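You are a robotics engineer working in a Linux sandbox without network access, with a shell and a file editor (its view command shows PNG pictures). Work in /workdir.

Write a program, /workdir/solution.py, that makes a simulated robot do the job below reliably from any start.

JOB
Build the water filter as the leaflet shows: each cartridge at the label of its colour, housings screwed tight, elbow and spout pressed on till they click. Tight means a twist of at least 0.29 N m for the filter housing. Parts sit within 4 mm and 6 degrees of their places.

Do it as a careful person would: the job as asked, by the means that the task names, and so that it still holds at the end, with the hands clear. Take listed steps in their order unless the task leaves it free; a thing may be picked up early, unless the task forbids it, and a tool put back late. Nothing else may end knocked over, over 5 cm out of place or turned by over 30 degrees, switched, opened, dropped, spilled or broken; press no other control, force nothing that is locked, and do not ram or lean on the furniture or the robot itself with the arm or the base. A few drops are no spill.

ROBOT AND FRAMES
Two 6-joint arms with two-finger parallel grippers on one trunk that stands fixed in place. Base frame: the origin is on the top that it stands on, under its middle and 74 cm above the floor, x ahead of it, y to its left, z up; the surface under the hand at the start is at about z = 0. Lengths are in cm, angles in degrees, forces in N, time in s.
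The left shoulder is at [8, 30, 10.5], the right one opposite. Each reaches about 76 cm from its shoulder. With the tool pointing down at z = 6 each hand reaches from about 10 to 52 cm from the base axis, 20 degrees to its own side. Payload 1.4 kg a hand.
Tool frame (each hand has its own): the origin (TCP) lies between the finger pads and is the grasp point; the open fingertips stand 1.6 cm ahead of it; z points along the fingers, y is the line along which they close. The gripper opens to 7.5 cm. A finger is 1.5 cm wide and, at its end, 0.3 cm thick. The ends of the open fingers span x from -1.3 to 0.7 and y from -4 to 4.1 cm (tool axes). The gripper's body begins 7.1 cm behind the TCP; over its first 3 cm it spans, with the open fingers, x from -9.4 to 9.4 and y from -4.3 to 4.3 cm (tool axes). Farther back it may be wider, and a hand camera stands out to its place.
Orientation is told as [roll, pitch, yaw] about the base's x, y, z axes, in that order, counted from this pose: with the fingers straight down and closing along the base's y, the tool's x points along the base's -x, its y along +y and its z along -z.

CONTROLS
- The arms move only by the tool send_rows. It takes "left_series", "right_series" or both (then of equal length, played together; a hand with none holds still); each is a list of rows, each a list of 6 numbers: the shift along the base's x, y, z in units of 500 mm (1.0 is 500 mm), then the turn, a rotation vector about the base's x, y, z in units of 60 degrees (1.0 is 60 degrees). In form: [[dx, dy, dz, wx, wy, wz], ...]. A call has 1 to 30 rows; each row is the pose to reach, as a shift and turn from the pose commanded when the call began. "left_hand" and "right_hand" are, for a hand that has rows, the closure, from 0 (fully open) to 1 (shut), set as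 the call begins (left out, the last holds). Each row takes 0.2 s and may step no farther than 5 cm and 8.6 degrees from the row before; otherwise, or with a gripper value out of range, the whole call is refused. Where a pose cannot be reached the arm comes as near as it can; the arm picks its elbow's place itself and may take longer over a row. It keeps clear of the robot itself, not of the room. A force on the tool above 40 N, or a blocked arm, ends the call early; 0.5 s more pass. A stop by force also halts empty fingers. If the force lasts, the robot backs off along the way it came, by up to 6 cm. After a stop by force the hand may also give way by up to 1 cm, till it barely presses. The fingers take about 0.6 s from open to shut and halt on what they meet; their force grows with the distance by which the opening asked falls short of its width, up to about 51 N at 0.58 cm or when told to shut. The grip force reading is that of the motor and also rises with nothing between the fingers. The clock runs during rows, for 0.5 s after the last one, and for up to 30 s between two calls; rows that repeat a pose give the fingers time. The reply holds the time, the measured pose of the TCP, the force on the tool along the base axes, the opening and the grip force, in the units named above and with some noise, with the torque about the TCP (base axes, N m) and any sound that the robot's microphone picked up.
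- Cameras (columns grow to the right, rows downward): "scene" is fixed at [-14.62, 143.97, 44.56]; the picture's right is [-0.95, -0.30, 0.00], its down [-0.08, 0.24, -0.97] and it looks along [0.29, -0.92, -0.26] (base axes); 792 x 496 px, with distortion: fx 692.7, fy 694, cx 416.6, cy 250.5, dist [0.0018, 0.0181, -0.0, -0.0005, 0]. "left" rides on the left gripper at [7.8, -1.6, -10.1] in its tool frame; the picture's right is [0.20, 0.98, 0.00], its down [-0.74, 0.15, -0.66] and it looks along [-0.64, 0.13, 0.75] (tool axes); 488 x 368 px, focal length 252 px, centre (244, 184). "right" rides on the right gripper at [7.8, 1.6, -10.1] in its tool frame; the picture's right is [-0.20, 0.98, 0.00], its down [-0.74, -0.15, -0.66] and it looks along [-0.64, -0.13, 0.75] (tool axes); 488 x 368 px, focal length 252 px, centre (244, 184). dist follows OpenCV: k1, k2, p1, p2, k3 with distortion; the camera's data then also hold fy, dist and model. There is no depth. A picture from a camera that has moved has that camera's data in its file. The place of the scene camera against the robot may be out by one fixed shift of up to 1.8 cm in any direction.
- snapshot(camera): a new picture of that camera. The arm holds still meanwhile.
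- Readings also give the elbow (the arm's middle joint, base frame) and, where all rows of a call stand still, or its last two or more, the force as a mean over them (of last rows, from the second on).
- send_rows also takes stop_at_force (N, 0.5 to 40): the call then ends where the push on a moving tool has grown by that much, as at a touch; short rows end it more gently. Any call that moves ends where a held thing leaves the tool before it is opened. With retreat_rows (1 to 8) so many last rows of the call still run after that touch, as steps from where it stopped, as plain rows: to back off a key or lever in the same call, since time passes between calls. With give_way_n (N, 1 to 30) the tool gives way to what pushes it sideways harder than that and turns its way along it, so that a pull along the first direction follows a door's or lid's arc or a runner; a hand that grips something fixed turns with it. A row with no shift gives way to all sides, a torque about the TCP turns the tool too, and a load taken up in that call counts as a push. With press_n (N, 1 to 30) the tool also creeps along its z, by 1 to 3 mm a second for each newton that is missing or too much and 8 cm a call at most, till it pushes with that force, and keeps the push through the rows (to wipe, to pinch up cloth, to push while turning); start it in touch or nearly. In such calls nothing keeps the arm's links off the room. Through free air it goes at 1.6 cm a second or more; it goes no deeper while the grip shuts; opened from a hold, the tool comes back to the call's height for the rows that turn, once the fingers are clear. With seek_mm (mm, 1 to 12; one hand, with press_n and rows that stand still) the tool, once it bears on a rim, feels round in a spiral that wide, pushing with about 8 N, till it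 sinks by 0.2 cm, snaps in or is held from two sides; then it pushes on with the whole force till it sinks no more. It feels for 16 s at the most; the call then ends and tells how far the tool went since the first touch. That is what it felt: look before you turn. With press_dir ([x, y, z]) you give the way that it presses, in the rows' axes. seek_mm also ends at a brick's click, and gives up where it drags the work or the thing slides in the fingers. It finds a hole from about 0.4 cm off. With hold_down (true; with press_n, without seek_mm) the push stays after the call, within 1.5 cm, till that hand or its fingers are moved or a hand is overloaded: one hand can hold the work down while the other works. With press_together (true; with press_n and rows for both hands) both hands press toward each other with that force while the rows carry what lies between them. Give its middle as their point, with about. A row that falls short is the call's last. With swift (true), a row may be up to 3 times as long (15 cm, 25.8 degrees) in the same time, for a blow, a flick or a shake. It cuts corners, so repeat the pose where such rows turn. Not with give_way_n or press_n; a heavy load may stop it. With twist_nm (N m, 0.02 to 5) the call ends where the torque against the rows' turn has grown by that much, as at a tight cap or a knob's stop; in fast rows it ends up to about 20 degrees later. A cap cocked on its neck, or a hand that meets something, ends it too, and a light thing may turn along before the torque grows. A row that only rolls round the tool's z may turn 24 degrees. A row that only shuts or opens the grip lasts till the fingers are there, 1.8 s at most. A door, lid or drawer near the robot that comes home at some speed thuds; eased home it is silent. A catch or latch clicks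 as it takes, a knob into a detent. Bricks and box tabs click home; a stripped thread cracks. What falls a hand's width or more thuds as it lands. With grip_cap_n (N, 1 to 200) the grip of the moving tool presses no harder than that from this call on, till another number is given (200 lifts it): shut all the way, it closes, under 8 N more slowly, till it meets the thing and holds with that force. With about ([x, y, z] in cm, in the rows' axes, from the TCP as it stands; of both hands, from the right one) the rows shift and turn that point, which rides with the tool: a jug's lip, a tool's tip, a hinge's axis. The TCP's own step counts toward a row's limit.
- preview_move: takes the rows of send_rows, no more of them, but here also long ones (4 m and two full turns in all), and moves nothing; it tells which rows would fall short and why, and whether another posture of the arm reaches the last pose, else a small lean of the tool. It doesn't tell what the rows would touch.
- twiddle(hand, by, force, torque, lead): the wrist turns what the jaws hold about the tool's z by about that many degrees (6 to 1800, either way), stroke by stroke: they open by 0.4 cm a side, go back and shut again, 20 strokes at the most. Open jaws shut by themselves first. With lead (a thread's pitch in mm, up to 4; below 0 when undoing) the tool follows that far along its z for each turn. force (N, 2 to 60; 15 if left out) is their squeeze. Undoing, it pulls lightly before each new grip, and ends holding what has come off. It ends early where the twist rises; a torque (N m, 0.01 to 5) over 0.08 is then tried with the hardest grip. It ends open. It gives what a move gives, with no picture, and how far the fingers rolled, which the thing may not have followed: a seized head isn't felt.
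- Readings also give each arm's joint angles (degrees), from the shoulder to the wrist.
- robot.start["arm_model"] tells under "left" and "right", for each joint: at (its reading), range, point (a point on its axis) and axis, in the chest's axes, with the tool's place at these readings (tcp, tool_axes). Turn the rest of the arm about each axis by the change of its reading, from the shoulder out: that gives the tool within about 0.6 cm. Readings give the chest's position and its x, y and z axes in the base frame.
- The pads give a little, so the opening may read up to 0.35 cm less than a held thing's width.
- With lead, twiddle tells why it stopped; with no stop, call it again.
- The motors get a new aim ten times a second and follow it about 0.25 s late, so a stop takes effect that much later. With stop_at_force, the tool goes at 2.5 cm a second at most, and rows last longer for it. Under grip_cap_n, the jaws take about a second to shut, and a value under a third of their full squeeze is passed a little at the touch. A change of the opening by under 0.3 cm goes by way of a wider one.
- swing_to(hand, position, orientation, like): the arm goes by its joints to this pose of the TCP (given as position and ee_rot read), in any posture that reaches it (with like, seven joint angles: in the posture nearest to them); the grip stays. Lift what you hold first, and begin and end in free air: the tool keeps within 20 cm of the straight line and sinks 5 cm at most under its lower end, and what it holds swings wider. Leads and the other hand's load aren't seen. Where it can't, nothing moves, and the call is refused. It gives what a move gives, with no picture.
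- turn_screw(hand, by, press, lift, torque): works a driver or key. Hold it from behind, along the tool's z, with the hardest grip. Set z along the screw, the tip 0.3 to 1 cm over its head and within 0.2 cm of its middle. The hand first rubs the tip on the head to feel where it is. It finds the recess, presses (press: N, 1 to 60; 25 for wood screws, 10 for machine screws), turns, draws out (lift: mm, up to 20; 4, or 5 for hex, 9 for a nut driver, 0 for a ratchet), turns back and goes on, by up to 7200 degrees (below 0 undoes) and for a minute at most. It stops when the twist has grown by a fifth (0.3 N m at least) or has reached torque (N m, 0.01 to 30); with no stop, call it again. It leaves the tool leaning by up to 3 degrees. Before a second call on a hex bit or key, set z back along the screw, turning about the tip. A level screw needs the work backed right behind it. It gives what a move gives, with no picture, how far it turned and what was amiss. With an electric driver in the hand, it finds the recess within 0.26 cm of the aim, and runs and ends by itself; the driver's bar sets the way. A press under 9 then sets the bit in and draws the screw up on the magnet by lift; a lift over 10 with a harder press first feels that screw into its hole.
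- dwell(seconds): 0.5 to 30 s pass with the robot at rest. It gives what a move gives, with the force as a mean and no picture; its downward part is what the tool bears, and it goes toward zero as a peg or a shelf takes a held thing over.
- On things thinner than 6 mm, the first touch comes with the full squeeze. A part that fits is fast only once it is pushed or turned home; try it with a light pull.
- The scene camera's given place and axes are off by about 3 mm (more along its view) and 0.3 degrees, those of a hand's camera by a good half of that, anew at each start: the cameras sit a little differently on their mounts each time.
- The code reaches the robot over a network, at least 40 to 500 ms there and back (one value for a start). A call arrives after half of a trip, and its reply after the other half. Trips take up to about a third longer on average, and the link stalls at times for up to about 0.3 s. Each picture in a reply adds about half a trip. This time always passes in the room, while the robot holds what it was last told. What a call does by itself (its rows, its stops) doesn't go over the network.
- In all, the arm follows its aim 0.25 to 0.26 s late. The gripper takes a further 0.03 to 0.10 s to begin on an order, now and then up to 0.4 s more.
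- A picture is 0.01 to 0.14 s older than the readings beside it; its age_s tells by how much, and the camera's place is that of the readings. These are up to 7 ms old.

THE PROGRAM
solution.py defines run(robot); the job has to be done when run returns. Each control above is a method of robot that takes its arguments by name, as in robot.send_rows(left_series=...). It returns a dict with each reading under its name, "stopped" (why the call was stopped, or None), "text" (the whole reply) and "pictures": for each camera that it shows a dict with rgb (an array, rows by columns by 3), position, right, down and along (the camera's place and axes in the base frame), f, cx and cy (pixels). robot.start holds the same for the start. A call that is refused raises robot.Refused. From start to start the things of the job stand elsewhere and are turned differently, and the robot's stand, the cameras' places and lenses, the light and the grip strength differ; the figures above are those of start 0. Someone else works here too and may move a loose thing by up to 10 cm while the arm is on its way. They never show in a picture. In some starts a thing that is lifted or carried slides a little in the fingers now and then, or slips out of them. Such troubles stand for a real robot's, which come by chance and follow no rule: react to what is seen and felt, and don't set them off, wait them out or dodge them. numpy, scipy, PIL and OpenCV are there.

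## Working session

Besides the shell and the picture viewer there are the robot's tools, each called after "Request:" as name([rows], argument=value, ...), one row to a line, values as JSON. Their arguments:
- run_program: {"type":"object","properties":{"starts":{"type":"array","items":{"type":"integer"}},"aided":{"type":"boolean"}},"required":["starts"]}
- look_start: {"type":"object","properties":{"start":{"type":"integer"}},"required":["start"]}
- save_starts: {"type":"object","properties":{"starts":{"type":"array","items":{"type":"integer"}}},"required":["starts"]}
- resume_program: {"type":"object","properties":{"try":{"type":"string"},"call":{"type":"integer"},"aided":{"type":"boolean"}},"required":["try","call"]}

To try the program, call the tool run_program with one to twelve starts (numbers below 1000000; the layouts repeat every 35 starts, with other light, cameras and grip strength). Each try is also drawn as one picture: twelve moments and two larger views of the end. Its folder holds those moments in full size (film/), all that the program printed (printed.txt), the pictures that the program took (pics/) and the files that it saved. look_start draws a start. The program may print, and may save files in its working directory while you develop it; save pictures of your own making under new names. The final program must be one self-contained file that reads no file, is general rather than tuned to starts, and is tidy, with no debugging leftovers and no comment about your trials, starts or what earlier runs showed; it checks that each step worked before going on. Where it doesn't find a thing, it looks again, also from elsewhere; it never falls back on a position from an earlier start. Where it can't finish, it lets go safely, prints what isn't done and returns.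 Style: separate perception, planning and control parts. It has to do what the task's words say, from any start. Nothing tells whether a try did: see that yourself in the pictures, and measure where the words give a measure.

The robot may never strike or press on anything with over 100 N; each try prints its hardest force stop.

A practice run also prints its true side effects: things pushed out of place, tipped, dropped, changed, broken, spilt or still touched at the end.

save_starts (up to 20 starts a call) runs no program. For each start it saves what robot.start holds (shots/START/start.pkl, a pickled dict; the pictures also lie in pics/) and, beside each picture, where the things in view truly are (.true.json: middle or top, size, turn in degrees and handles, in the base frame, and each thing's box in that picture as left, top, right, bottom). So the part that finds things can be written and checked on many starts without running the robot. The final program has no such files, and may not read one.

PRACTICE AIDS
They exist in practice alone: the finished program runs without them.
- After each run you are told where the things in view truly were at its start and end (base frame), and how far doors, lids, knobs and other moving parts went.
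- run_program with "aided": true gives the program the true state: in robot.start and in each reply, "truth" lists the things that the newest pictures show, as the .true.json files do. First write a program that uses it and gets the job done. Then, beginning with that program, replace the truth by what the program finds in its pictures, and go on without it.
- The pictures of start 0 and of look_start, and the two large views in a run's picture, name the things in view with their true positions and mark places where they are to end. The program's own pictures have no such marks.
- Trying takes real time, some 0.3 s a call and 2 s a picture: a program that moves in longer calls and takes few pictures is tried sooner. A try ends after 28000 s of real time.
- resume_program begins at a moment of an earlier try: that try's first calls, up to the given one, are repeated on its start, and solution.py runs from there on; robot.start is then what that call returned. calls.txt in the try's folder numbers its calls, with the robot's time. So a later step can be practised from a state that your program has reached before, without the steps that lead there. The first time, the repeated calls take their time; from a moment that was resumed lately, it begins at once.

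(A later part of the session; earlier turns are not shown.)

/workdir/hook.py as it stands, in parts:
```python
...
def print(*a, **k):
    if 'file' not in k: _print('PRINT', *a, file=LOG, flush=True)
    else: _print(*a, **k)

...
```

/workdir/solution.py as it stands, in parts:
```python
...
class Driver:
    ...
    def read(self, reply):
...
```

Request:
run_program(starts=[140,141,142,143,144,145,146,147,148,149,150,151], aided=false)

```text
start 140: the program ran to its end; ended at 1148 s after 646 calls; force stops 0; side effects: none; picture: runs/029_start140/film.png
truly, at the start (base frame, cm): filter manifold middle [33.5, 16.0, 4.1], turned -90.0 degrees; housing seal middle [25.5, 39.5, 1.7], turned -90.0 degrees; cartridge washer middle [45.0, 23.5, 1.6], turned -90.0 degrees; centring cap middle [12.3, 20.2, 0.9], turned 179.0 degrees; housing seal middle [35.0, 39.5, 1.7], turned -90.0 degrees; cartridge washer middle [45.0, 16.0, 1.6], turned -90.0 degrees; centring cap middle [29.3, -21.7, 1.6], turned 90.0 degrees; housing seal middle [44.5, 39.5, 1.7], turned -90.0 degrees; cartridge washer middle [45.0, 8.5, 1.6], turned -90.0 degrees; orange filter cartridge middle [25.7, 56.6, 4.7], turned -173.0 degrees; centring cap middle [49.6, -9.5, 1.6], turned 101.0 degrees; filter housing middle [17.3, -8.6, 6.1], turned -75.0 degrees; filter housing middle [30.6, -7.7, 6.4], turned 26.0 degrees; filter housing middle [46.7, -18.2, 6.4], turned -147.0 degrees; inlet elbow middle [43.0, 33.4, 2.4], turned -17.0 degrees; swan-neck spout middle [45.0, 1.5, 7.1], turned -90.0 degrees
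truly, at the end (base frame, cm): filter manifold middle [33.5, 16.0, 4.1], turned -90.0 degrees; housing seal middle [33.5, 16.1, 4.1], turned -134.0 degrees; cream filter cartridge middle [33.5, 24.4, 10.1], turned 37.0 degrees; centring cap middle [33.5, 24.4, 14.3], turned -42.0 degrees; housing seal middle [33.5, 24.4, 4.1], turned -121.0 degrees; black filter cartridge middle [33.4, 16.0, 10.2], turned 89.0 degrees; centring cap middle [33.4, 16.0, 14.4], turned 104.0 degrees; housing seal middle [33.5, 7.6, 4.1], turned 163.0 degrees; orange filter cartridge middle [33.4, 7.6, 10.2], turned 85.0 degrees; centring cap middle [33.4, 7.7, 14.4], turned -179.0 degrees; filter housing middle [33.5, 16.0, 10.1], turned -37.0 degrees; filter housing middle [33.5, 24.4, 10.1], turned 65.0 degrees; filter housing middle [33.5, 7.6, 10.1], turned -119.0 degrees; inlet elbow middle [33.5, 30.9, 5.9], turned -90.0 degrees; swan-neck spout middle [31.4, 1.7, 10.6], turned -90.0 degrees
The filter is built.

start 141: the program ran to its end; ended at 1204 s after 696 calls; force stops 0; side effects: none; picture: runs/029_start141/film.png
truly, at the start (base frame, cm): filter manifold middle [33.5, 6.0, 4.1], turned -90.0 degrees; housing seal middle [25.5, 29.5, 1.7], turned -90.0 degrees; cartridge washer middle [45.0, 13.5, 1.6], turned -90.0 degrees; cream filter cartridge middle [29.1, 38.6, 4.7], turned -76.0 degrees; centring cap middle [15.2, -9.8, 0.9], turned 147.0 degrees; housing seal middle [35.0, 29.5, 1.7], turned -90.0 degrees; black filter cartridge middle [40.9, 39.8, 4.7], turned 28.0 degrees; centring cap middle [16.2, -1.4, 0.9], turned 55.0 degrees; housing seal middle [44.5, 29.5, 1.7], turned -90.0 degrees; cartridge washer middle [45.0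, -1.5, 1.6], turned -90.0 degrees; orange filter cartridge middle [22.4, 36.6, 4.7], turned -161.0 degrees; centring cap middle [59.3, -19.9, 0.9], turned 168.0 degrees; filter housing middle [35.3, -21.7, 6.4], turned -106.0 degrees; filter housing middle [37.1, -31.5, 6.7], turned -26.0 degrees; filter housing middle [43.5, -16.7, 6.4], turned -103.0 degrees; inlet elbow middle [49.2, 22.2, 2.4], turned 158.0 degrees
truly, at the end (base frame, cm): filter manifold middle [33.5, 6.0, 4.1], turned -90.0 degrees; housing seal middle [33.4, -2.4, 4.1], turned -32.0 degrees; cream filter cartridge middle [33.4, 14.4, 10.1], turned -131.0 degrees; centring cap middle [33.4, 6.1, 14.4], turned 176.0 degrees; housing seal middle [33.5, 6.0, 4.1], turned -136.0 degrees; black filter cartridge middle [33.4, 6.0, 10.2], turned -30.0 degrees; centring cap middle [33.4, 14.4, 14.3], turned 103.0 degrees; housing seal middle [33.5, 14.4, 4.1], turned -110.0 degrees; orange filter cartridge middle [33.5, -2.4, 10.2], turned 88.0 degrees; filter housing middle [33.5, 6.0, 10.1], turned -69.0 degrees; filter housing middle [33.5, 14.4, 10.1], turned 32.0 degrees; filter housing middle [33.5, -2.4, 10.1], turned -81.0 degrees; inlet elbow middle [33.5, 20.8, 5.9], turned -91.0 degrees
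Trying again: the elbow isn't where it was.
The filter is built.

start 142: the program ran to its end; ended at 1266 s after 753 calls; force stops 0; side effects: none; picture: runs/029_start142/film.png
truly, at the start (base frame, cm): filter manifold middle [24.5, 15.1, 4.1], turned 117.0 degrees; housing seal middle [25.5, 39.5, 1.7], turned -90.0 degrees; cartridge washer middle [45.0, 23.5, 1.6], turned -90.0 degrees; cream filter cartridge middle [23.4, 62.0, 1.9], turned 0.0 degrees; centring cap middle [25.6, -8.1, 1.6], turned 144.0 degrees; housing seal middle [35.0, 39.5, 1.7], turned -90.0 degrees; cartridge washer middle [45.0, 16.0, 1.6], turned -90.0 degrees; black filter cartridge middle [44.8, 55.9, 4.7], turned -109.0 degrees; centring cap middle [23.4, -21.2, 1.6], turned 128.0 degrees; housing seal middle [44.5, 39.5, 1.7], turned -90.0 degrees; cartridge washer middle [45.0, 8.5, 1.6], turned -90.0 degrees; orange filter cartridge middle [27.8, 51.7, 4.7], turned 73.0 degrees; centring cap middle [42.6, -22.7, 1.6], turned -16.0 degrees; filter housing middle [11.9, -10.7, 5.7], turned -175.0 degrees; filter housing middle [34.2, -10.8, 6.4], turned 14.0 degrees; filter housing middle [44.5, -14.0, 6.4], turned -90.0 degrees
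truly, at the end (base frame, cm): filter manifold middle [24.5, 15.1, 4.1], turned 117.0 degrees; cream filter cartridge middle [28.3, 7.7, 10.1], turned 40.0 degrees; centring cap middle [24.5, 15.1, 14.4], turned 158.0 degrees; black filter cartridge middle [24.5, 15.1, 10.2], turned 170.0 degrees; centring cap middle [28.3, 7.6, 14.3], turned 114.0 degrees; housing seal middle [20.7, 22.6, 4.1], turned -67.0 degrees; orange filter cartridge middle [20.6, 22.6, 10.2], turned 20.0 degrees; centring cap middle [20.7, 22.6, 14.4], turned 27.0 degrees; filter housing middle [24.5, 15.1, 10.1], turned -122.0 degrees; filter housing middle [28.3, 7.7, 10.1], turned 21.0 degrees; filter housing middle [20.7, 22.6, 10.1], turned -49.0 degrees; swan-neck spout middle [19.8, 28.8, 10.6], turned 117.0 degrees
The filter is built.

start 143: the program ran to its end; ended at 1378 s after 642 calls; force stops 0; side effects: none; picture: runs/029_start143/film.png
truly, at the start (base frame, cm): filter manifold middle [27.6, 11.4, 4.1], turned -89.0 degrees; housing seal middle [25.5, 34.5, 1.7], turned -90.0 degrees; cartridge washer middle [45.0, 18.5, 1.6], turned -90.0 degrees; cream filter cartridge middle [31.7, 44.1, 4.7], turned 122.0 degrees; centring cap middle [11.4, -1.6, 0.9], turned 115.0 degrees; housing seal middle [35.0, 34.5, 1.7], turned -90.0 degrees; cartridge washer middle [45.0, 11.0, 1.6], turned -90.0 degrees; black filter cartridge middle [43.5, 50.4, 4.7], turned 71.0 degrees; centring cap middle [43.5, -26.8, 1.6], turned -179.0 degrees; housing seal middle [44.5, 34.5, 1.7], turned -90.0 degrees; cartridge washer middle [45.0, 3.5, 1.6], turned -90.0 degrees; orange filter cartridge middle [13.8, 41.1, 4.0], turned 31.0 degrees; centring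 cap middle [37.3, -12.4, 1.6], turned 162.0 degrees; filter housing middle [22.6, -23.5, 6.4], turned -32.0 degrees; filter housing middle [36.6, -23.0, 6.4], turned -80.0 degrees; filter housing middle [59.1, -15.9, 5.7], turned 26.0 degrees
truly, at the end (base frame, cm): filter manifold middle [27.6, 11.5, 4.1], turned -89.0 degrees; housing seal middle [27.8, 3.1, 4.1], turned -138.0 degrees; cream filter cartridge middle [27.3, 19.8, 10.1], turned 55.0 degrees; centring cap middle [27.4, 19.8, 14.3], turned 163.0 degrees; housing seal middle [27.6, 11.4, 4.1], turned -150.0 degrees; black filter cartridge middle [27.5, 11.4, 10.2], turned -7.0 degrees; centring cap middle [27.8, 3.2, 14.4], turned 69.0 degrees; housing seal middle [27.4, 19.8, 4.1], turned -130.0 degrees; orange filter cartridge middle [27.7, 3.1, 10.2], turned -111.0 degrees; centring cap middle [27.5, 11.5, 14.4], turned 145.0 degrees; filter housing middle [27.4, 19.8, 10.1], turned 4.0 degrees; filter housing middle [27.6, 11.5, 10.1], turned -42.0 degrees; filter housing middle [27.8, 3.1, 10.1], turned 68.0 degrees; inlet elbow middle [27.2, 26.3, 5.9], turned -89.0 degrees; swan-neck spout middle [25.8, -2.9, 10.6], turned -88.0 degrees
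The filter is built.

start 144: the program ran to its end; ended at 4221 s after 3008 calls; force stops 0; side effects: none; picture: runs/029_start144/film.png
truly, at the start (base frame, cm): filter manifold middle [24.0, 18.8, 4.1], turned -90.0 degrees; housing seal middle [20.5, 39.5, 1.7], turned -90.0 degrees; cartridge washer middle [40.0, 23.5, 1.6], turned -90.0 degrees; cream filter cartridge middle [25.8, 53.0, 4.7], turned -172.0 degrees; centring cap middle [27.8, -2.6, 1.6], turned -167.0 degrees; housing seal middle [30.0, 39.5, 1.7], turned -90.0 degrees; cartridge washer middle [40.0, 16.0, 1.6], turned -90.0 degrees; black filter cartridge middle [33.3, 59.6, 4.0], turned -4.0 degrees; centring cap middle [39.6, -21.2, 1.6], turned -168.0 degrees; housing seal middle [39.5, 39.5, 1.7], turned -90.0 degrees; orange filter cartridge middle [11.1, 40.1, 4.0], turned 68.0 degrees; centring cap middle [16.4, -5.0, 1.6], turned 91.0 degrees; filter housing middle [17.6, -19.6, 6.4], turned -170.0 degrees; filter housing middle [28.7, -17.1, 6.4], turned -24.0 degrees; filter housing middle [54.9, -13.6, 2.8], turned 91.0 degrees; inlet elbow middle [36.5, 30.9, 2.4], turned 25.0 degrees
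truly, at the end (base frame, cm): filter manifold middle [24.2, 18.8, 4.1], turned -90.0 degrees; housing seal middle [24.2, 10.5, 4.2], turned -27.0 degrees; cream filter cartridge middle [24.2, 27.2, 10.1], turned 121.0 degrees; centring cap middle [24.2, 27.2, 14.3], turned -125.0 degrees; housing seal middle [24.2, 27.3, 4.1], turned -121.0 degrees; black filter cartridge middle [24.2, 18.8, 10.2], turned -88.0 degrees; centring cap middle [24.2, 10.5, 14.4], turned -151.0 degrees; housing seal middle [24.3, 18.9, 4.1], turned -142.0 degrees; orange filter cartridge middle [24.2, 10.5, 10.2], turned 53.0 degrees; centring cap middle [24.2, 18.9, 14.4], turned 131.0 degrees; filter housing middle [24.2, 18.8, 10.1], turned -137.0 degrees; filter housing middle [24.2, 27.2, 10.1], turned 37.0 degrees; filter housing middle [29.6, -9.2, 6.4], turned -65.0 degrees; inlet elbow middle [36.5, 30.9, 2.4], turned 25.0 degrees; swan-neck spout middle [40.0, 1.5, 7.1], turned -90.0 degrees
Trying again: the seal doesn't sit right.
Trying again: the housing doesn't get over its seat.
Trying again: the housing doesn't get over its seat.
Trying again: the housing doesn't sit in the fingers as it seemed to.
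Trying again: the housing doesn't sit in the fingers as it seemed to.
Trying again: the housing doesn't get over its seat.
Trying again: the housing doesn't sit in the fingers as it seemed to.
Trying again: the housing doesn't sit in the fingers as it seemed to.
Trying again: the housing doesn't go on.
Trying again: the housing doesn't get over its seat.
Trying again: the housing doesn't sit in the fingers as it seemed to.
Trying again: the housing doesn't sit in the fingers as it seemed to.
Trying again: the housing doesn't get over its seat.
Trying again: the housing doesn't go on.
Trying again: the housing doesn't sit in the fingers as it seemed to.
Trying again: the housing doesn't sit in the fingers as it seemed to.
Trying again: the housing doesn't get over its seat.
Trying again: the housing doesn't get over its seat.
Trying again: the housing doesn't get over its seat.
Trying again: the housing doesn't sit in the fingers as it seemed to.
Trying again: the housing doesn't get over its seat.
Trying again: the housing doesn't sit in the fingers as it seemed to.
Trying again: the housing doesn't go on.
Trying again: the housing doesn't get over its seat.
Trying again: the housing doesn't get over its seat.
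Trying again: the housing doesn't sit in the fingers as it seemed to.
Trying again: the housing doesn't get over its seat.
Trying again: the housing doesn't sit in the fingers as it seemed to.
Trying again: the housing doesn't get over its seat.
Trying again: the housing doesn't sit in the fingers as it seemed to.
Trying again: the housing has slid in the fingers.
Giving up: the housing has slid in the fingers.
Not done: housing at station 3, elbow at IN, spout at OUT.

start 145: the program ran to its end; ended at 1192 s after 694 calls; force stops 0; side effects: none; picture: runs/029_start145/film.png
truly, at the start (base frame, cm): filter manifold middle [21.9, 15.6, 4.1], turned 104.0 degrees; housing seal middle [20.5, 39.5, 1.7], turned -90.0 degrees; cartridge washer middle [40.0, 23.5, 1.6], turned -90.0 degrees; cream filter cartridge middle [28.1, 53.1, 4.7], turned -147.0 degrees; centring cap middle [19.3, -5.5, 1.6], turned -90.0 degrees; housing seal middle [30.0, 39.5, 1.7], turned -90.0 degrees; cartridge washer middle [40.0, 16.0, 1.6], turned -90.0 degrees; black filter cartridge middle [51.1, 48.5, 1.9], turned 91.0 degrees; centring cap middle [35.6, -23.8, 1.6], turned -170.0 degrees; housing seal middle [39.5, 39.5, 1.7], turned -90.0 degrees; orange filter cartridge middle [20.8, 56.1, 4.7], turned -105.0 degrees; centring cap middle [42.7, -12.1, 1.6], turned -20.0 degrees; filter housing middle [11.0, -8.3, 5.7], turned 165.0 degrees; filter housing middle [25.0, -19.5, 6.4], turned 134.0 degrees; filter housing middle [30.0, -7.8, 6.4], turned 72.0 degrees; inlet elbow middle [45.3, 29.7, 2.4], turned -114.0 degrees
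truly, at the end (base frame, cm): filter manifold middle [21.9, 15.7, 4.1], turned 104.0 degrees; housing seal middle [20.0, 23.8, 4.1], turned -77.0 degrees; cream filter cartridge middle [23.9, 7.6, 10.1], turned 110.0 degrees; centring cap middle [19.8, 23.8, 14.4], turned 39.0 degrees; black filter cartridge middle [21.9, 15.7, 10.2], turned -150.0 degrees; centring cap middle [21.9, 15.7, 14.4], turned -141.0 degrees; orange filter cartridge middle [19.9, 23.8, 10.2], turned 174.0 degrees; centring cap middle [24.0, 7.6, 14.3], turned -3.0 degrees; filter housing middle [19.9, 23.8, 10.1], turned -119.0 degrees; filter housing middle [21.9, 15.7, 10.1], turned 152.0 degrees; filter housing middle [23.9, 7.5, 10.1], turned 99.0 degrees; inlet elbow middle [25.5, 1.3, 5.9], turned 103.0 degrees; swan-neck spout middle [20.5, 30.1, 10.6], turned 104.0 degrees
The filter is built.

start 146: the program ran to its end; ended at 1450 s after 730 calls; force stops 0; side effects: none; picture: runs/029_start146/film.png
truly, at the start (base frame, cm): filter manifold middle [35.4, 10.3, 4.1], turned -88.0 degrees; housing seal middle [25.5, 34.5, 1.7], turned -90.0 degrees; cartridge washer middle [45.0, 18.5, 1.6], turned -90.0 degrees; cream filter cartridge middle [32.3, 48.3, 4.7], turned -170.0 degrees; centring cap middle [11.7, 13.6, 0.9], turned 0.0 degrees; housing seal middle [35.0, 34.5, 1.7], turned -90.0 degrees; cartridge washer middle [45.0, 11.0, 1.6], turned -90.0 degrees; black filter cartridge middle [56.5, 46.0, 1.9], turned -91.0 degrees; centring cap middle [23.6, -1.6, 1.6], turned 176.0 degrees; housing seal middle [44.5, 34.5, 1.7], turned -90.0 degrees; cartridge washer middle [45.0, 3.5, 1.6], turned -90.0 degrees; orange filter cartridge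 middle [23.5, 50.4, 4.7], turned 52.0 degrees; centring cap middle [25.5, -16.6, 1.6], turned -166.0 degrees; filter housing middle [6.8, -12.0, 5.7], turned 137.0 degrees; filter housing middle [34.6, -25.1, 6.4], turned 39.0 degrees; filter housing middle [46.3, -12.2, 6.4], turned 100.0 degrees
truly, at the end (base frame, cm): filter manifold middle [35.4, 10.2, 4.1], turned -88.0 degrees; housing seal middle [35.7, 1.8, 4.1], turned -155.0 degrees; cream filter cartridge middle [35.0, 18.6, 10.1], turned 175.0 degrees; centring cap middle [35.0, 18.6, 14.3], turned 58.0 degrees; housing seal middle [35.1, 18.6, 4.1], turned -134.0 degrees; cartridge washer middle [35.4, 10.2, 5.9], turned -74.0 degrees; black filter cartridge middle [35.4, 10.2, 10.2], turned -39.0 degrees; centring cap middle [35.3, 10.2, 14.4], turned 159.0 degrees; housing seal middle [35.4, 10.3, 4.1], turned -141.0 degrees; orange filter cartridge middle [35.7, 1.8, 10.2], turned 15.0 degrees; centring cap middle [35.6, 1.9, 14.4], turned -140.0 degrees; filter housing middle [35.1, 18.6, 10.1], turned -161.0 degrees; filter housing middle [35.7, 1.8, 10.1], turned 63.0 degrees; filter housing middle [35.4, 10.2, 10.1], turned 123.0 degrees; inlet elbow middle [34.8, 25.1, 5.9], turned -88.0 degrees; swan-neck spout middle [33.9, -4.1, 10.6], turned -90.0 degrees
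Trying again: the seal has slid in the fingers.
Trying again: the left arm was stopped in row 3 (left hand): the held thing left the tool; the commanded pose is now the measured one.
The filter is built.

start 147: the program ran to its end; ended at 1100 s after 709 calls; force stops 0; side effects: none; picture: runs/029_start147/film.png
truly, at the start (base frame, cm): filter manifold middle [33.5, -4.0, 4.1], turned -90.0 degrees; cartridge washer middle [45.0, 3.5, 1.6], turned -90.0 degrees; cream filter cartridge middle [38.1, 27.1, 4.7], turned -148.0 degrees; centring cap middle [24.0, -14.8, 1.6], turned 95.0 degrees; housing seal middle [35.0, 19.5, 1.7], turned -90.0 degrees; cartridge washer middle [45.0, -4.0, 1.6], turned -90.0 degrees; black filter cartridge middle [50.4, 43.5, 1.9], turned 172.0 degrees; centring cap middle [13.5, -14.9, 0.9], turned -169.0 degrees; housing seal middle [44.5, 19.5, 1.7], turned -90.0 degrees; cartridge washer middle [45.0, -11.5, 1.6], turned -90.0 degrees; orange filter cartridge middle [22.5, 29.7, 4.7], turned -55.0 degrees; centring cap middle [23.8, -1.2, 1.6], turned 149.0 degrees; filter housing middle [21.3, -42.7, 6.4], turned 114.0 degrees; filter housing middle [36.3, -30.0, 6.4], turned 65.0 degrees; filter housing middle [44.6, -31.2, 6.4], turned -86.0 degrees; swan-neck spout middle [47.1, -20.9, 7.1], turned -128.0 degrees
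truly, at the end (base frame, cm): filter manifold middle [33.5, -4.1, 4.1], turned -90.0 degrees; cream filter cartridge middle [33.5, 4.4, 10.1], turned 167.0 degrees; centring cap middle [33.4, -12.4, 14.4], turned 105.0 degrees; housing seal middle [33.4, -12.5, 4.1], turned -82.0 degrees; black filter cartridge middle [33.4, -4.1, 10.2], turned -68.0 degrees; centring cap middle [33.4, -4.1, 14.4], turned -146.0 degrees; housing seal middle [33.5, 4.3, 4.1], turned -112.0 degrees; orange filter cartridge middle [33.4, -12.5, 10.2], turned -93.0 degrees; centring cap middle [33.4, 4.4, 14.3], turned 140.0 degrees; filter housing middle [33.5, -12.5, 10.1], turned -157.0 degrees; filter housing middle [33.5, 4.3, 10.1], turned 113.0 degrees; filter housing middle [33.5, -4.1, 10.1], turned -47.0 degrees; inlet elbow middle [33.5, 10.8, 5.9], turned -89.0 degrees; swan-neck spout middle [31.4, -18.4, 10.6], turned -90.0 degrees
Trying again: the seal has slid in the fingers.
Trying again: the left arm was stopped in row 6 (left hand): the held thing left the tool; the commanded pose is now the measured one.
The filter is built.

start 148: the program ran to its end; ended at 1179 s after 737 calls; force stops 0; side effects: none; picture: runs/029_start148/film.png
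truly, at the start (base frame, cm): filter manifold middle [33.5, 16.0, 4.1], turned -90.0 degrees; housing seal middle [25.5, 39.5, 1.7], turned -90.0 degrees; cartridge washer middle [45.0, 23.5, 1.6], turned -90.0 degrees; cream filter cartridge middle [41.0, 48.3, 4.7], turned -46.0 degrees; centring cap middle [22.7, 11.5, 1.6], turned -44.0 degrees; housing seal middle [35.0, 39.5, 1.7], turned -90.0 degrees; cartridge washer middle [45.0, 16.0, 1.6], turned -90.0 degrees; black filter cartridge middle [55.8, 41.1, 4.0], turned 74.0 degrees; centring cap middle [6.9, -9.8, 0.9], turned 121.0 degrees; housing seal middle [44.5, 39.5, 1.7], turned -90.0 degrees; cartridge washer middle [45.0, 8.5, 1.6], turned -90.0 degrees; orange filter cartridge middle [28.3, 63.5, 4.0], turned 87.0 degrees; centring cap middle [50.1, -20.7, 1.6], turned 170.0 degrees; filter housing middle [21.1, -7.3, 6.4], turned 107.0 degrees; filter housing middle [33.9, -20.0, 6.4], turned 70.0 degrees; filter housing middle [49.8, -12.9, 6.4], turned -124.0 degrees
truly, at the end (base frame, cm): filter manifold middle [33.5, 16.0, 4.1], turned -90.0 degrees; housing seal middle [33.5, 24.4, 4.1], turned -125.0 degrees; cream filter cartridge middle [33.5, 24.3, 10.1], turned -23.0 degrees; centring cap middle [33.5, 24.4, 14.3], turned -31.0 degrees; housing seal middle [33.4, 16.0, 4.1], turned -107.0 degrees; black filter cartridge middle [33.5, 16.0, 10.2], turned 46.0 degrees; centring cap middle [33.5, 16.0, 14.4], turned 159.0 degrees; housing seal middle [33.5, 7.6, 4.1], turned -132.0 degrees; orange filter cartridge middle [33.5, 7.5, 10.2], turned 30.0 degrees; centring cap middle [33.5, 7.5, 14.4], turned 160.0 degrees; filter housing middle [33.5, 24.4, 10.1], turned 146.0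 degrees; filter housing middle [33.5, 16.0, 10.1], turned 96.0 degrees; filter housing middle [33.5, 7.6, 10.1], turned -104.0 degrees; inlet elbow middle [33.5, 30.8, 5.9], turned -90.0 degrees; swan-neck spout middle [31.4, 1.7, 10.6], turned -91.0 degrees
Trying again: the washer has slid in the fingers.
Trying again: the washer doesn't sit right.
Trying again: a pose is out of reach.
The filter is built.

start 149: the program ran to its end; ended at 1259 s after 678 calls; force stops 0; side effects: none; picture: runs/029_start149/film.png
truly, at the start (base frame, cm): filter manifold middle [33.5, 6.0, 4.1], turned -90.0 degrees; housing seal middle [25.5, 29.5, 1.7], turned -90.0 degrees; cartridge washer middle [45.0, 13.5, 1.6], turned -90.0 degrees; cream filter cartridge middle [31.2, 40.2, 4.7], turned 118.0 degrees; centring cap middle [20.9, 5.9, 1.6], turned 26.0 degrees; housing seal middle [35.0, 29.5, 1.7], turned -90.0 degrees; cartridge washer middle [45.0, 6.0, 1.6], turned -90.0 degrees; black filter cartridge middle [39.3, 40.2, 4.7], turned 36.0 degrees; centring cap middle [39.1, -23.7, 1.6], turned 2.0 degrees; housing seal middle [44.5, 29.5, 1.7], turned -90.0 degrees; cartridge washer middle [45.0, -1.5, 1.6], turned -90.0 degrees; orange filter cartridge middle [34.7, 50.8, 4.0], turned -138.0 degrees; centring cap middle [49.1, -19.7, 1.6], turned 42.0 degrees; filter housing middle [24.4, -26.5, 6.4], turned 78.0 degrees; filter housing middle [38.1, -32.1, 6.4], turned -178.0 degrees; filter housing middle [47.8, -30.6, 6.4], turned 51.0 degrees
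truly, at the end (base frame, cm): filter manifold middle [33.5, 6.0, 4.1], turned -90.0 degrees; housing seal middle [33.5, -2.4, 4.1], turned 140.0 degrees; cream filter cartridge middle [33.5, 14.4, 10.1], turned 67.0 degrees; centring cap middle [33.5, 14.4, 14.3], turned 69.0 degrees; housing seal middle [33.6, 14.4, 4.1], turned -114.0 degrees; black filter cartridge middle [33.5, 6.0, 10.2], turned -22.0 degrees; centring cap middle [33.5, -2.3, 14.4], turned -12.0 degrees; housing seal middle [33.6, 6.0, 4.1], turned -123.0 degrees; orange filter cartridge middle [33.5, -2.3, 10.2], turned 132.0 degrees; centring cap middle [33.5, 6.0, 14.4], turned 74.0 degrees; filter housing middle [33.5, 14.4, 10.1], turned 111.0 degrees; filter housing middle [33.5, 6.0, 10.1], turned -126.0 degrees; filter housing middle [33.5, -2.4, 10.1], turned 87.0 degrees; inlet elbow middle [33.5, 20.9, 5.9], turned -92.0 degrees; swan-neck spout middle [31.5, -8.3, 10.6], turned -91.0 degrees
The filter is built.

start 150: the program ran to its end; ended at 1324 s after 668 calls; force stops 0; side effects: none; picture: runs/029_start150/film.png
truly, at the start (base frame, cm): filter manifold middle [15.6, 12.4, 3.8], turned -178.0 degrees; housing seal middle [25.5, 29.5, 1.7], turned -90.0 degrees; cartridge washer middle [45.0, 13.5, 1.6], turned -90.0 degrees; cream filter cartridge middle [34.1, 53.4, 1.9], turned -174.0 degrees; centring cap middle [40.0, 5.3, 1.6], turned 1.0 degrees; housing seal middle [35.0, 29.5, 1.7], turned -90.0 degrees; cartridge washer middle [45.0, 6.0, 1.6], turned -90.0 degrees; black filter cartridge middle [49.3, 52.6, 1.9], turned 174.0 degrees; centring cap middle [42.5, -33.3, 1.6], turned 6.0 degrees; housing seal middle [44.5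, 29.5, 1.7], turned -90.0 degrees; cartridge washer middle [45.0, -1.5, 1.6], turned -90.0 degrees; orange filter cartridge middle [29.2, 41.2, 4.7], turned -90.0 degrees; centring cap middle [9.5, -12.2, 0.9], turned 166.0 degrees; filter housing middle [27.1, -28.5, 6.4], turned -162.0 degrees; filter housing middle [35.4, -20.1, 6.4], turned 71.0 degrees; filter housing middle [44.8, -20.3, 6.4], turned -93.0 degrees
truly, at the end (base frame, cm): filter manifold middle [15.6, 13.1, 3.8], turned 173.0 degrees; housing seal middle [24.0, 12.1, 4.0], turned -130.0 degrees; cream filter cartridge middle [23.8, 12.1, 10.0], turned -91.0 degrees; centring cap middle [23.6, 12.1, 14.2], turned -14.0 degrees; housing seal middle [7.3, 14.0, 3.6], turned -156.0 degrees; black filter cartridge middle [15.4, 13.1, 9.8], turned 137.0 degrees; centring cap middle [6.9, 14.1, 13.8], turned 60.0 degrees; housing seal middle [15.6, 13.1, 3.8], turned -139.0 degrees; orange filter cartridge middle [7.0, 14.1, 9.6], turned 156.0 degrees; centring cap middle [15.2, 13.1, 14.0], turned -163.0 degrees; filter housing middle [7.1, 14.1, 9.6], turned -68.0 degrees; filter housing middle [23.8, 12.1, 10.0], turned 117.0 degrees; filter housing middle [15.4, 13.1, 9.8], turned -34.0 degrees; inlet elbow middle [30.3, 11.3, 6.0], turned 174.0 degrees; swan-neck spout middle [1.5, 16.8, 9.9], turned 173.0 degrees
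The filter is built.

start 151: the program ran to its end; ended at 1091 s after 672 calls; force stops 0; side effects: none; picture: runs/029_start151/film.png
truly, at the start (base frame, cm): filter manifold middle [33.5, -4.0, 4.1], turned -90.0 degrees; housing seal middle [25.5, 19.5, 1.7], turned -90.0 degrees; cartridge washer middle [45.0, 3.5, 1.6], turned -90.0 degrees; cream filter cartridge middle [45.3, 43.3, 1.9], turned -172.0 degrees; centring cap middle [27.4, -26.3, 1.6], turned -38.0 degrees; housing seal middle [35.0, 19.5, 1.7], turned -90.0 degrees; cartridge washer middle [45.0, -4.0, 1.6], turned -90.0 degrees; black filter cartridge middle [54.3, 40.1, 4.0], turned -64.0 degrees; centring cap middle [16.5, -16.0, 0.9], turned -49.0 degrees; housing seal middle [44.5, 19.5, 1.7], turned -90.0 degrees; cartridge washer middle [45.0, -11.5, 1.6], turned -90.0 degrees; centring cap middle [52.6, -30.5, 1.3], turned -109.0 degrees; filter housing middle [24.7, -43.1, 6.4], turned 91.0 degrees; filter housing middle [38.1, -32.6, 6.4], turned 115.0 degrees; filter housing middle [49.0, -42.4, 6.4], turned -25.0 degrees; inlet elbow middle [45.5, 12.5, 2.4], turned 105.0 degrees
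truly, at the end (base frame, cm): filter manifold middle [33.5, -4.0, 4.1], turned -90.0 degrees; housing seal middle [33.4, -4.1, 4.1], turned -117.0 degrees; cream filter cartridge middle [33.5, 4.3, 10.1], turned -48.0 degrees; centring cap middle [33.4, -4.0, 14.4], turned 3.0 degrees; housing seal middle [33.4, 4.3, 4.1], turned -108.0 degrees; black filter cartridge middle [33.4, -4.1, 10.2], turned -138.0 degrees; centring cap middle [33.4, 4.3, 14.3], turned -32.0 degrees; housing seal middle [33.5, -12.4, 4.1], turned -110.0 degrees; orange filter cartridge middle [33.4, -12.4, 10.2], turned 49.0 degrees; centring cap middle [33.4, -12.4, 14.4], turned -61.0 degrees; filter housing middle [33.5, -12.4, 10.1], turned 155.0 degrees; filter housing middle [33.5, 4.4, 10.1], turned 169.0 degrees; filter housing middle [33.5, -4.0, 10.1], turned 20.0 degrees; inlet elbow middle [33.5, 10.8, 5.9], turned -91.0 degrees; swan-neck spout middle [31.4, -18.3, 10.6], turned -90.0 degrees
The filter is built.
```

```bash
cd /workdir && ls runs/029_start144 && ls runs/029_start144/film && wc -l runs/029_start144/calls.txt && cmp solution.py <(python - <<'E'
print(open('/workdir/solution.py').read(),end='')
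E
)
```

```text
calls.txt
film
film.png
pics
printed.txt
solution.py
00_0s.png
01_72s.png
02_223s.png
03_434s.png
04_740s.png
05_1026s.png
06_1553s.png
07_2121s.png
08_2607s.png
09_3047s.png
10_3744s.png
11_4221s.png
3008 runs/029_start144/calls.txt
```

View /workdir/runs/029_start144/film.png

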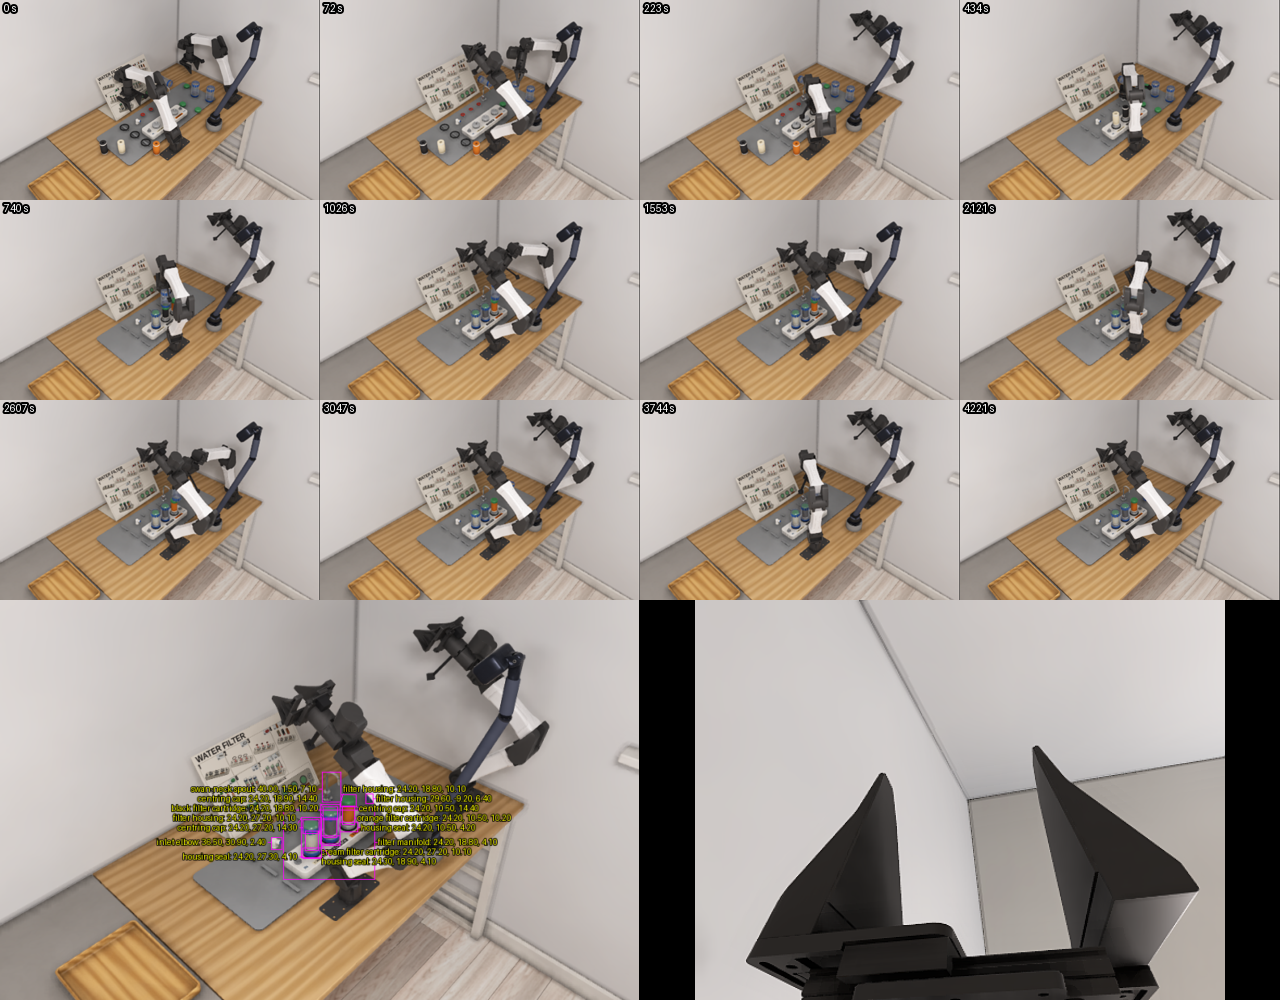

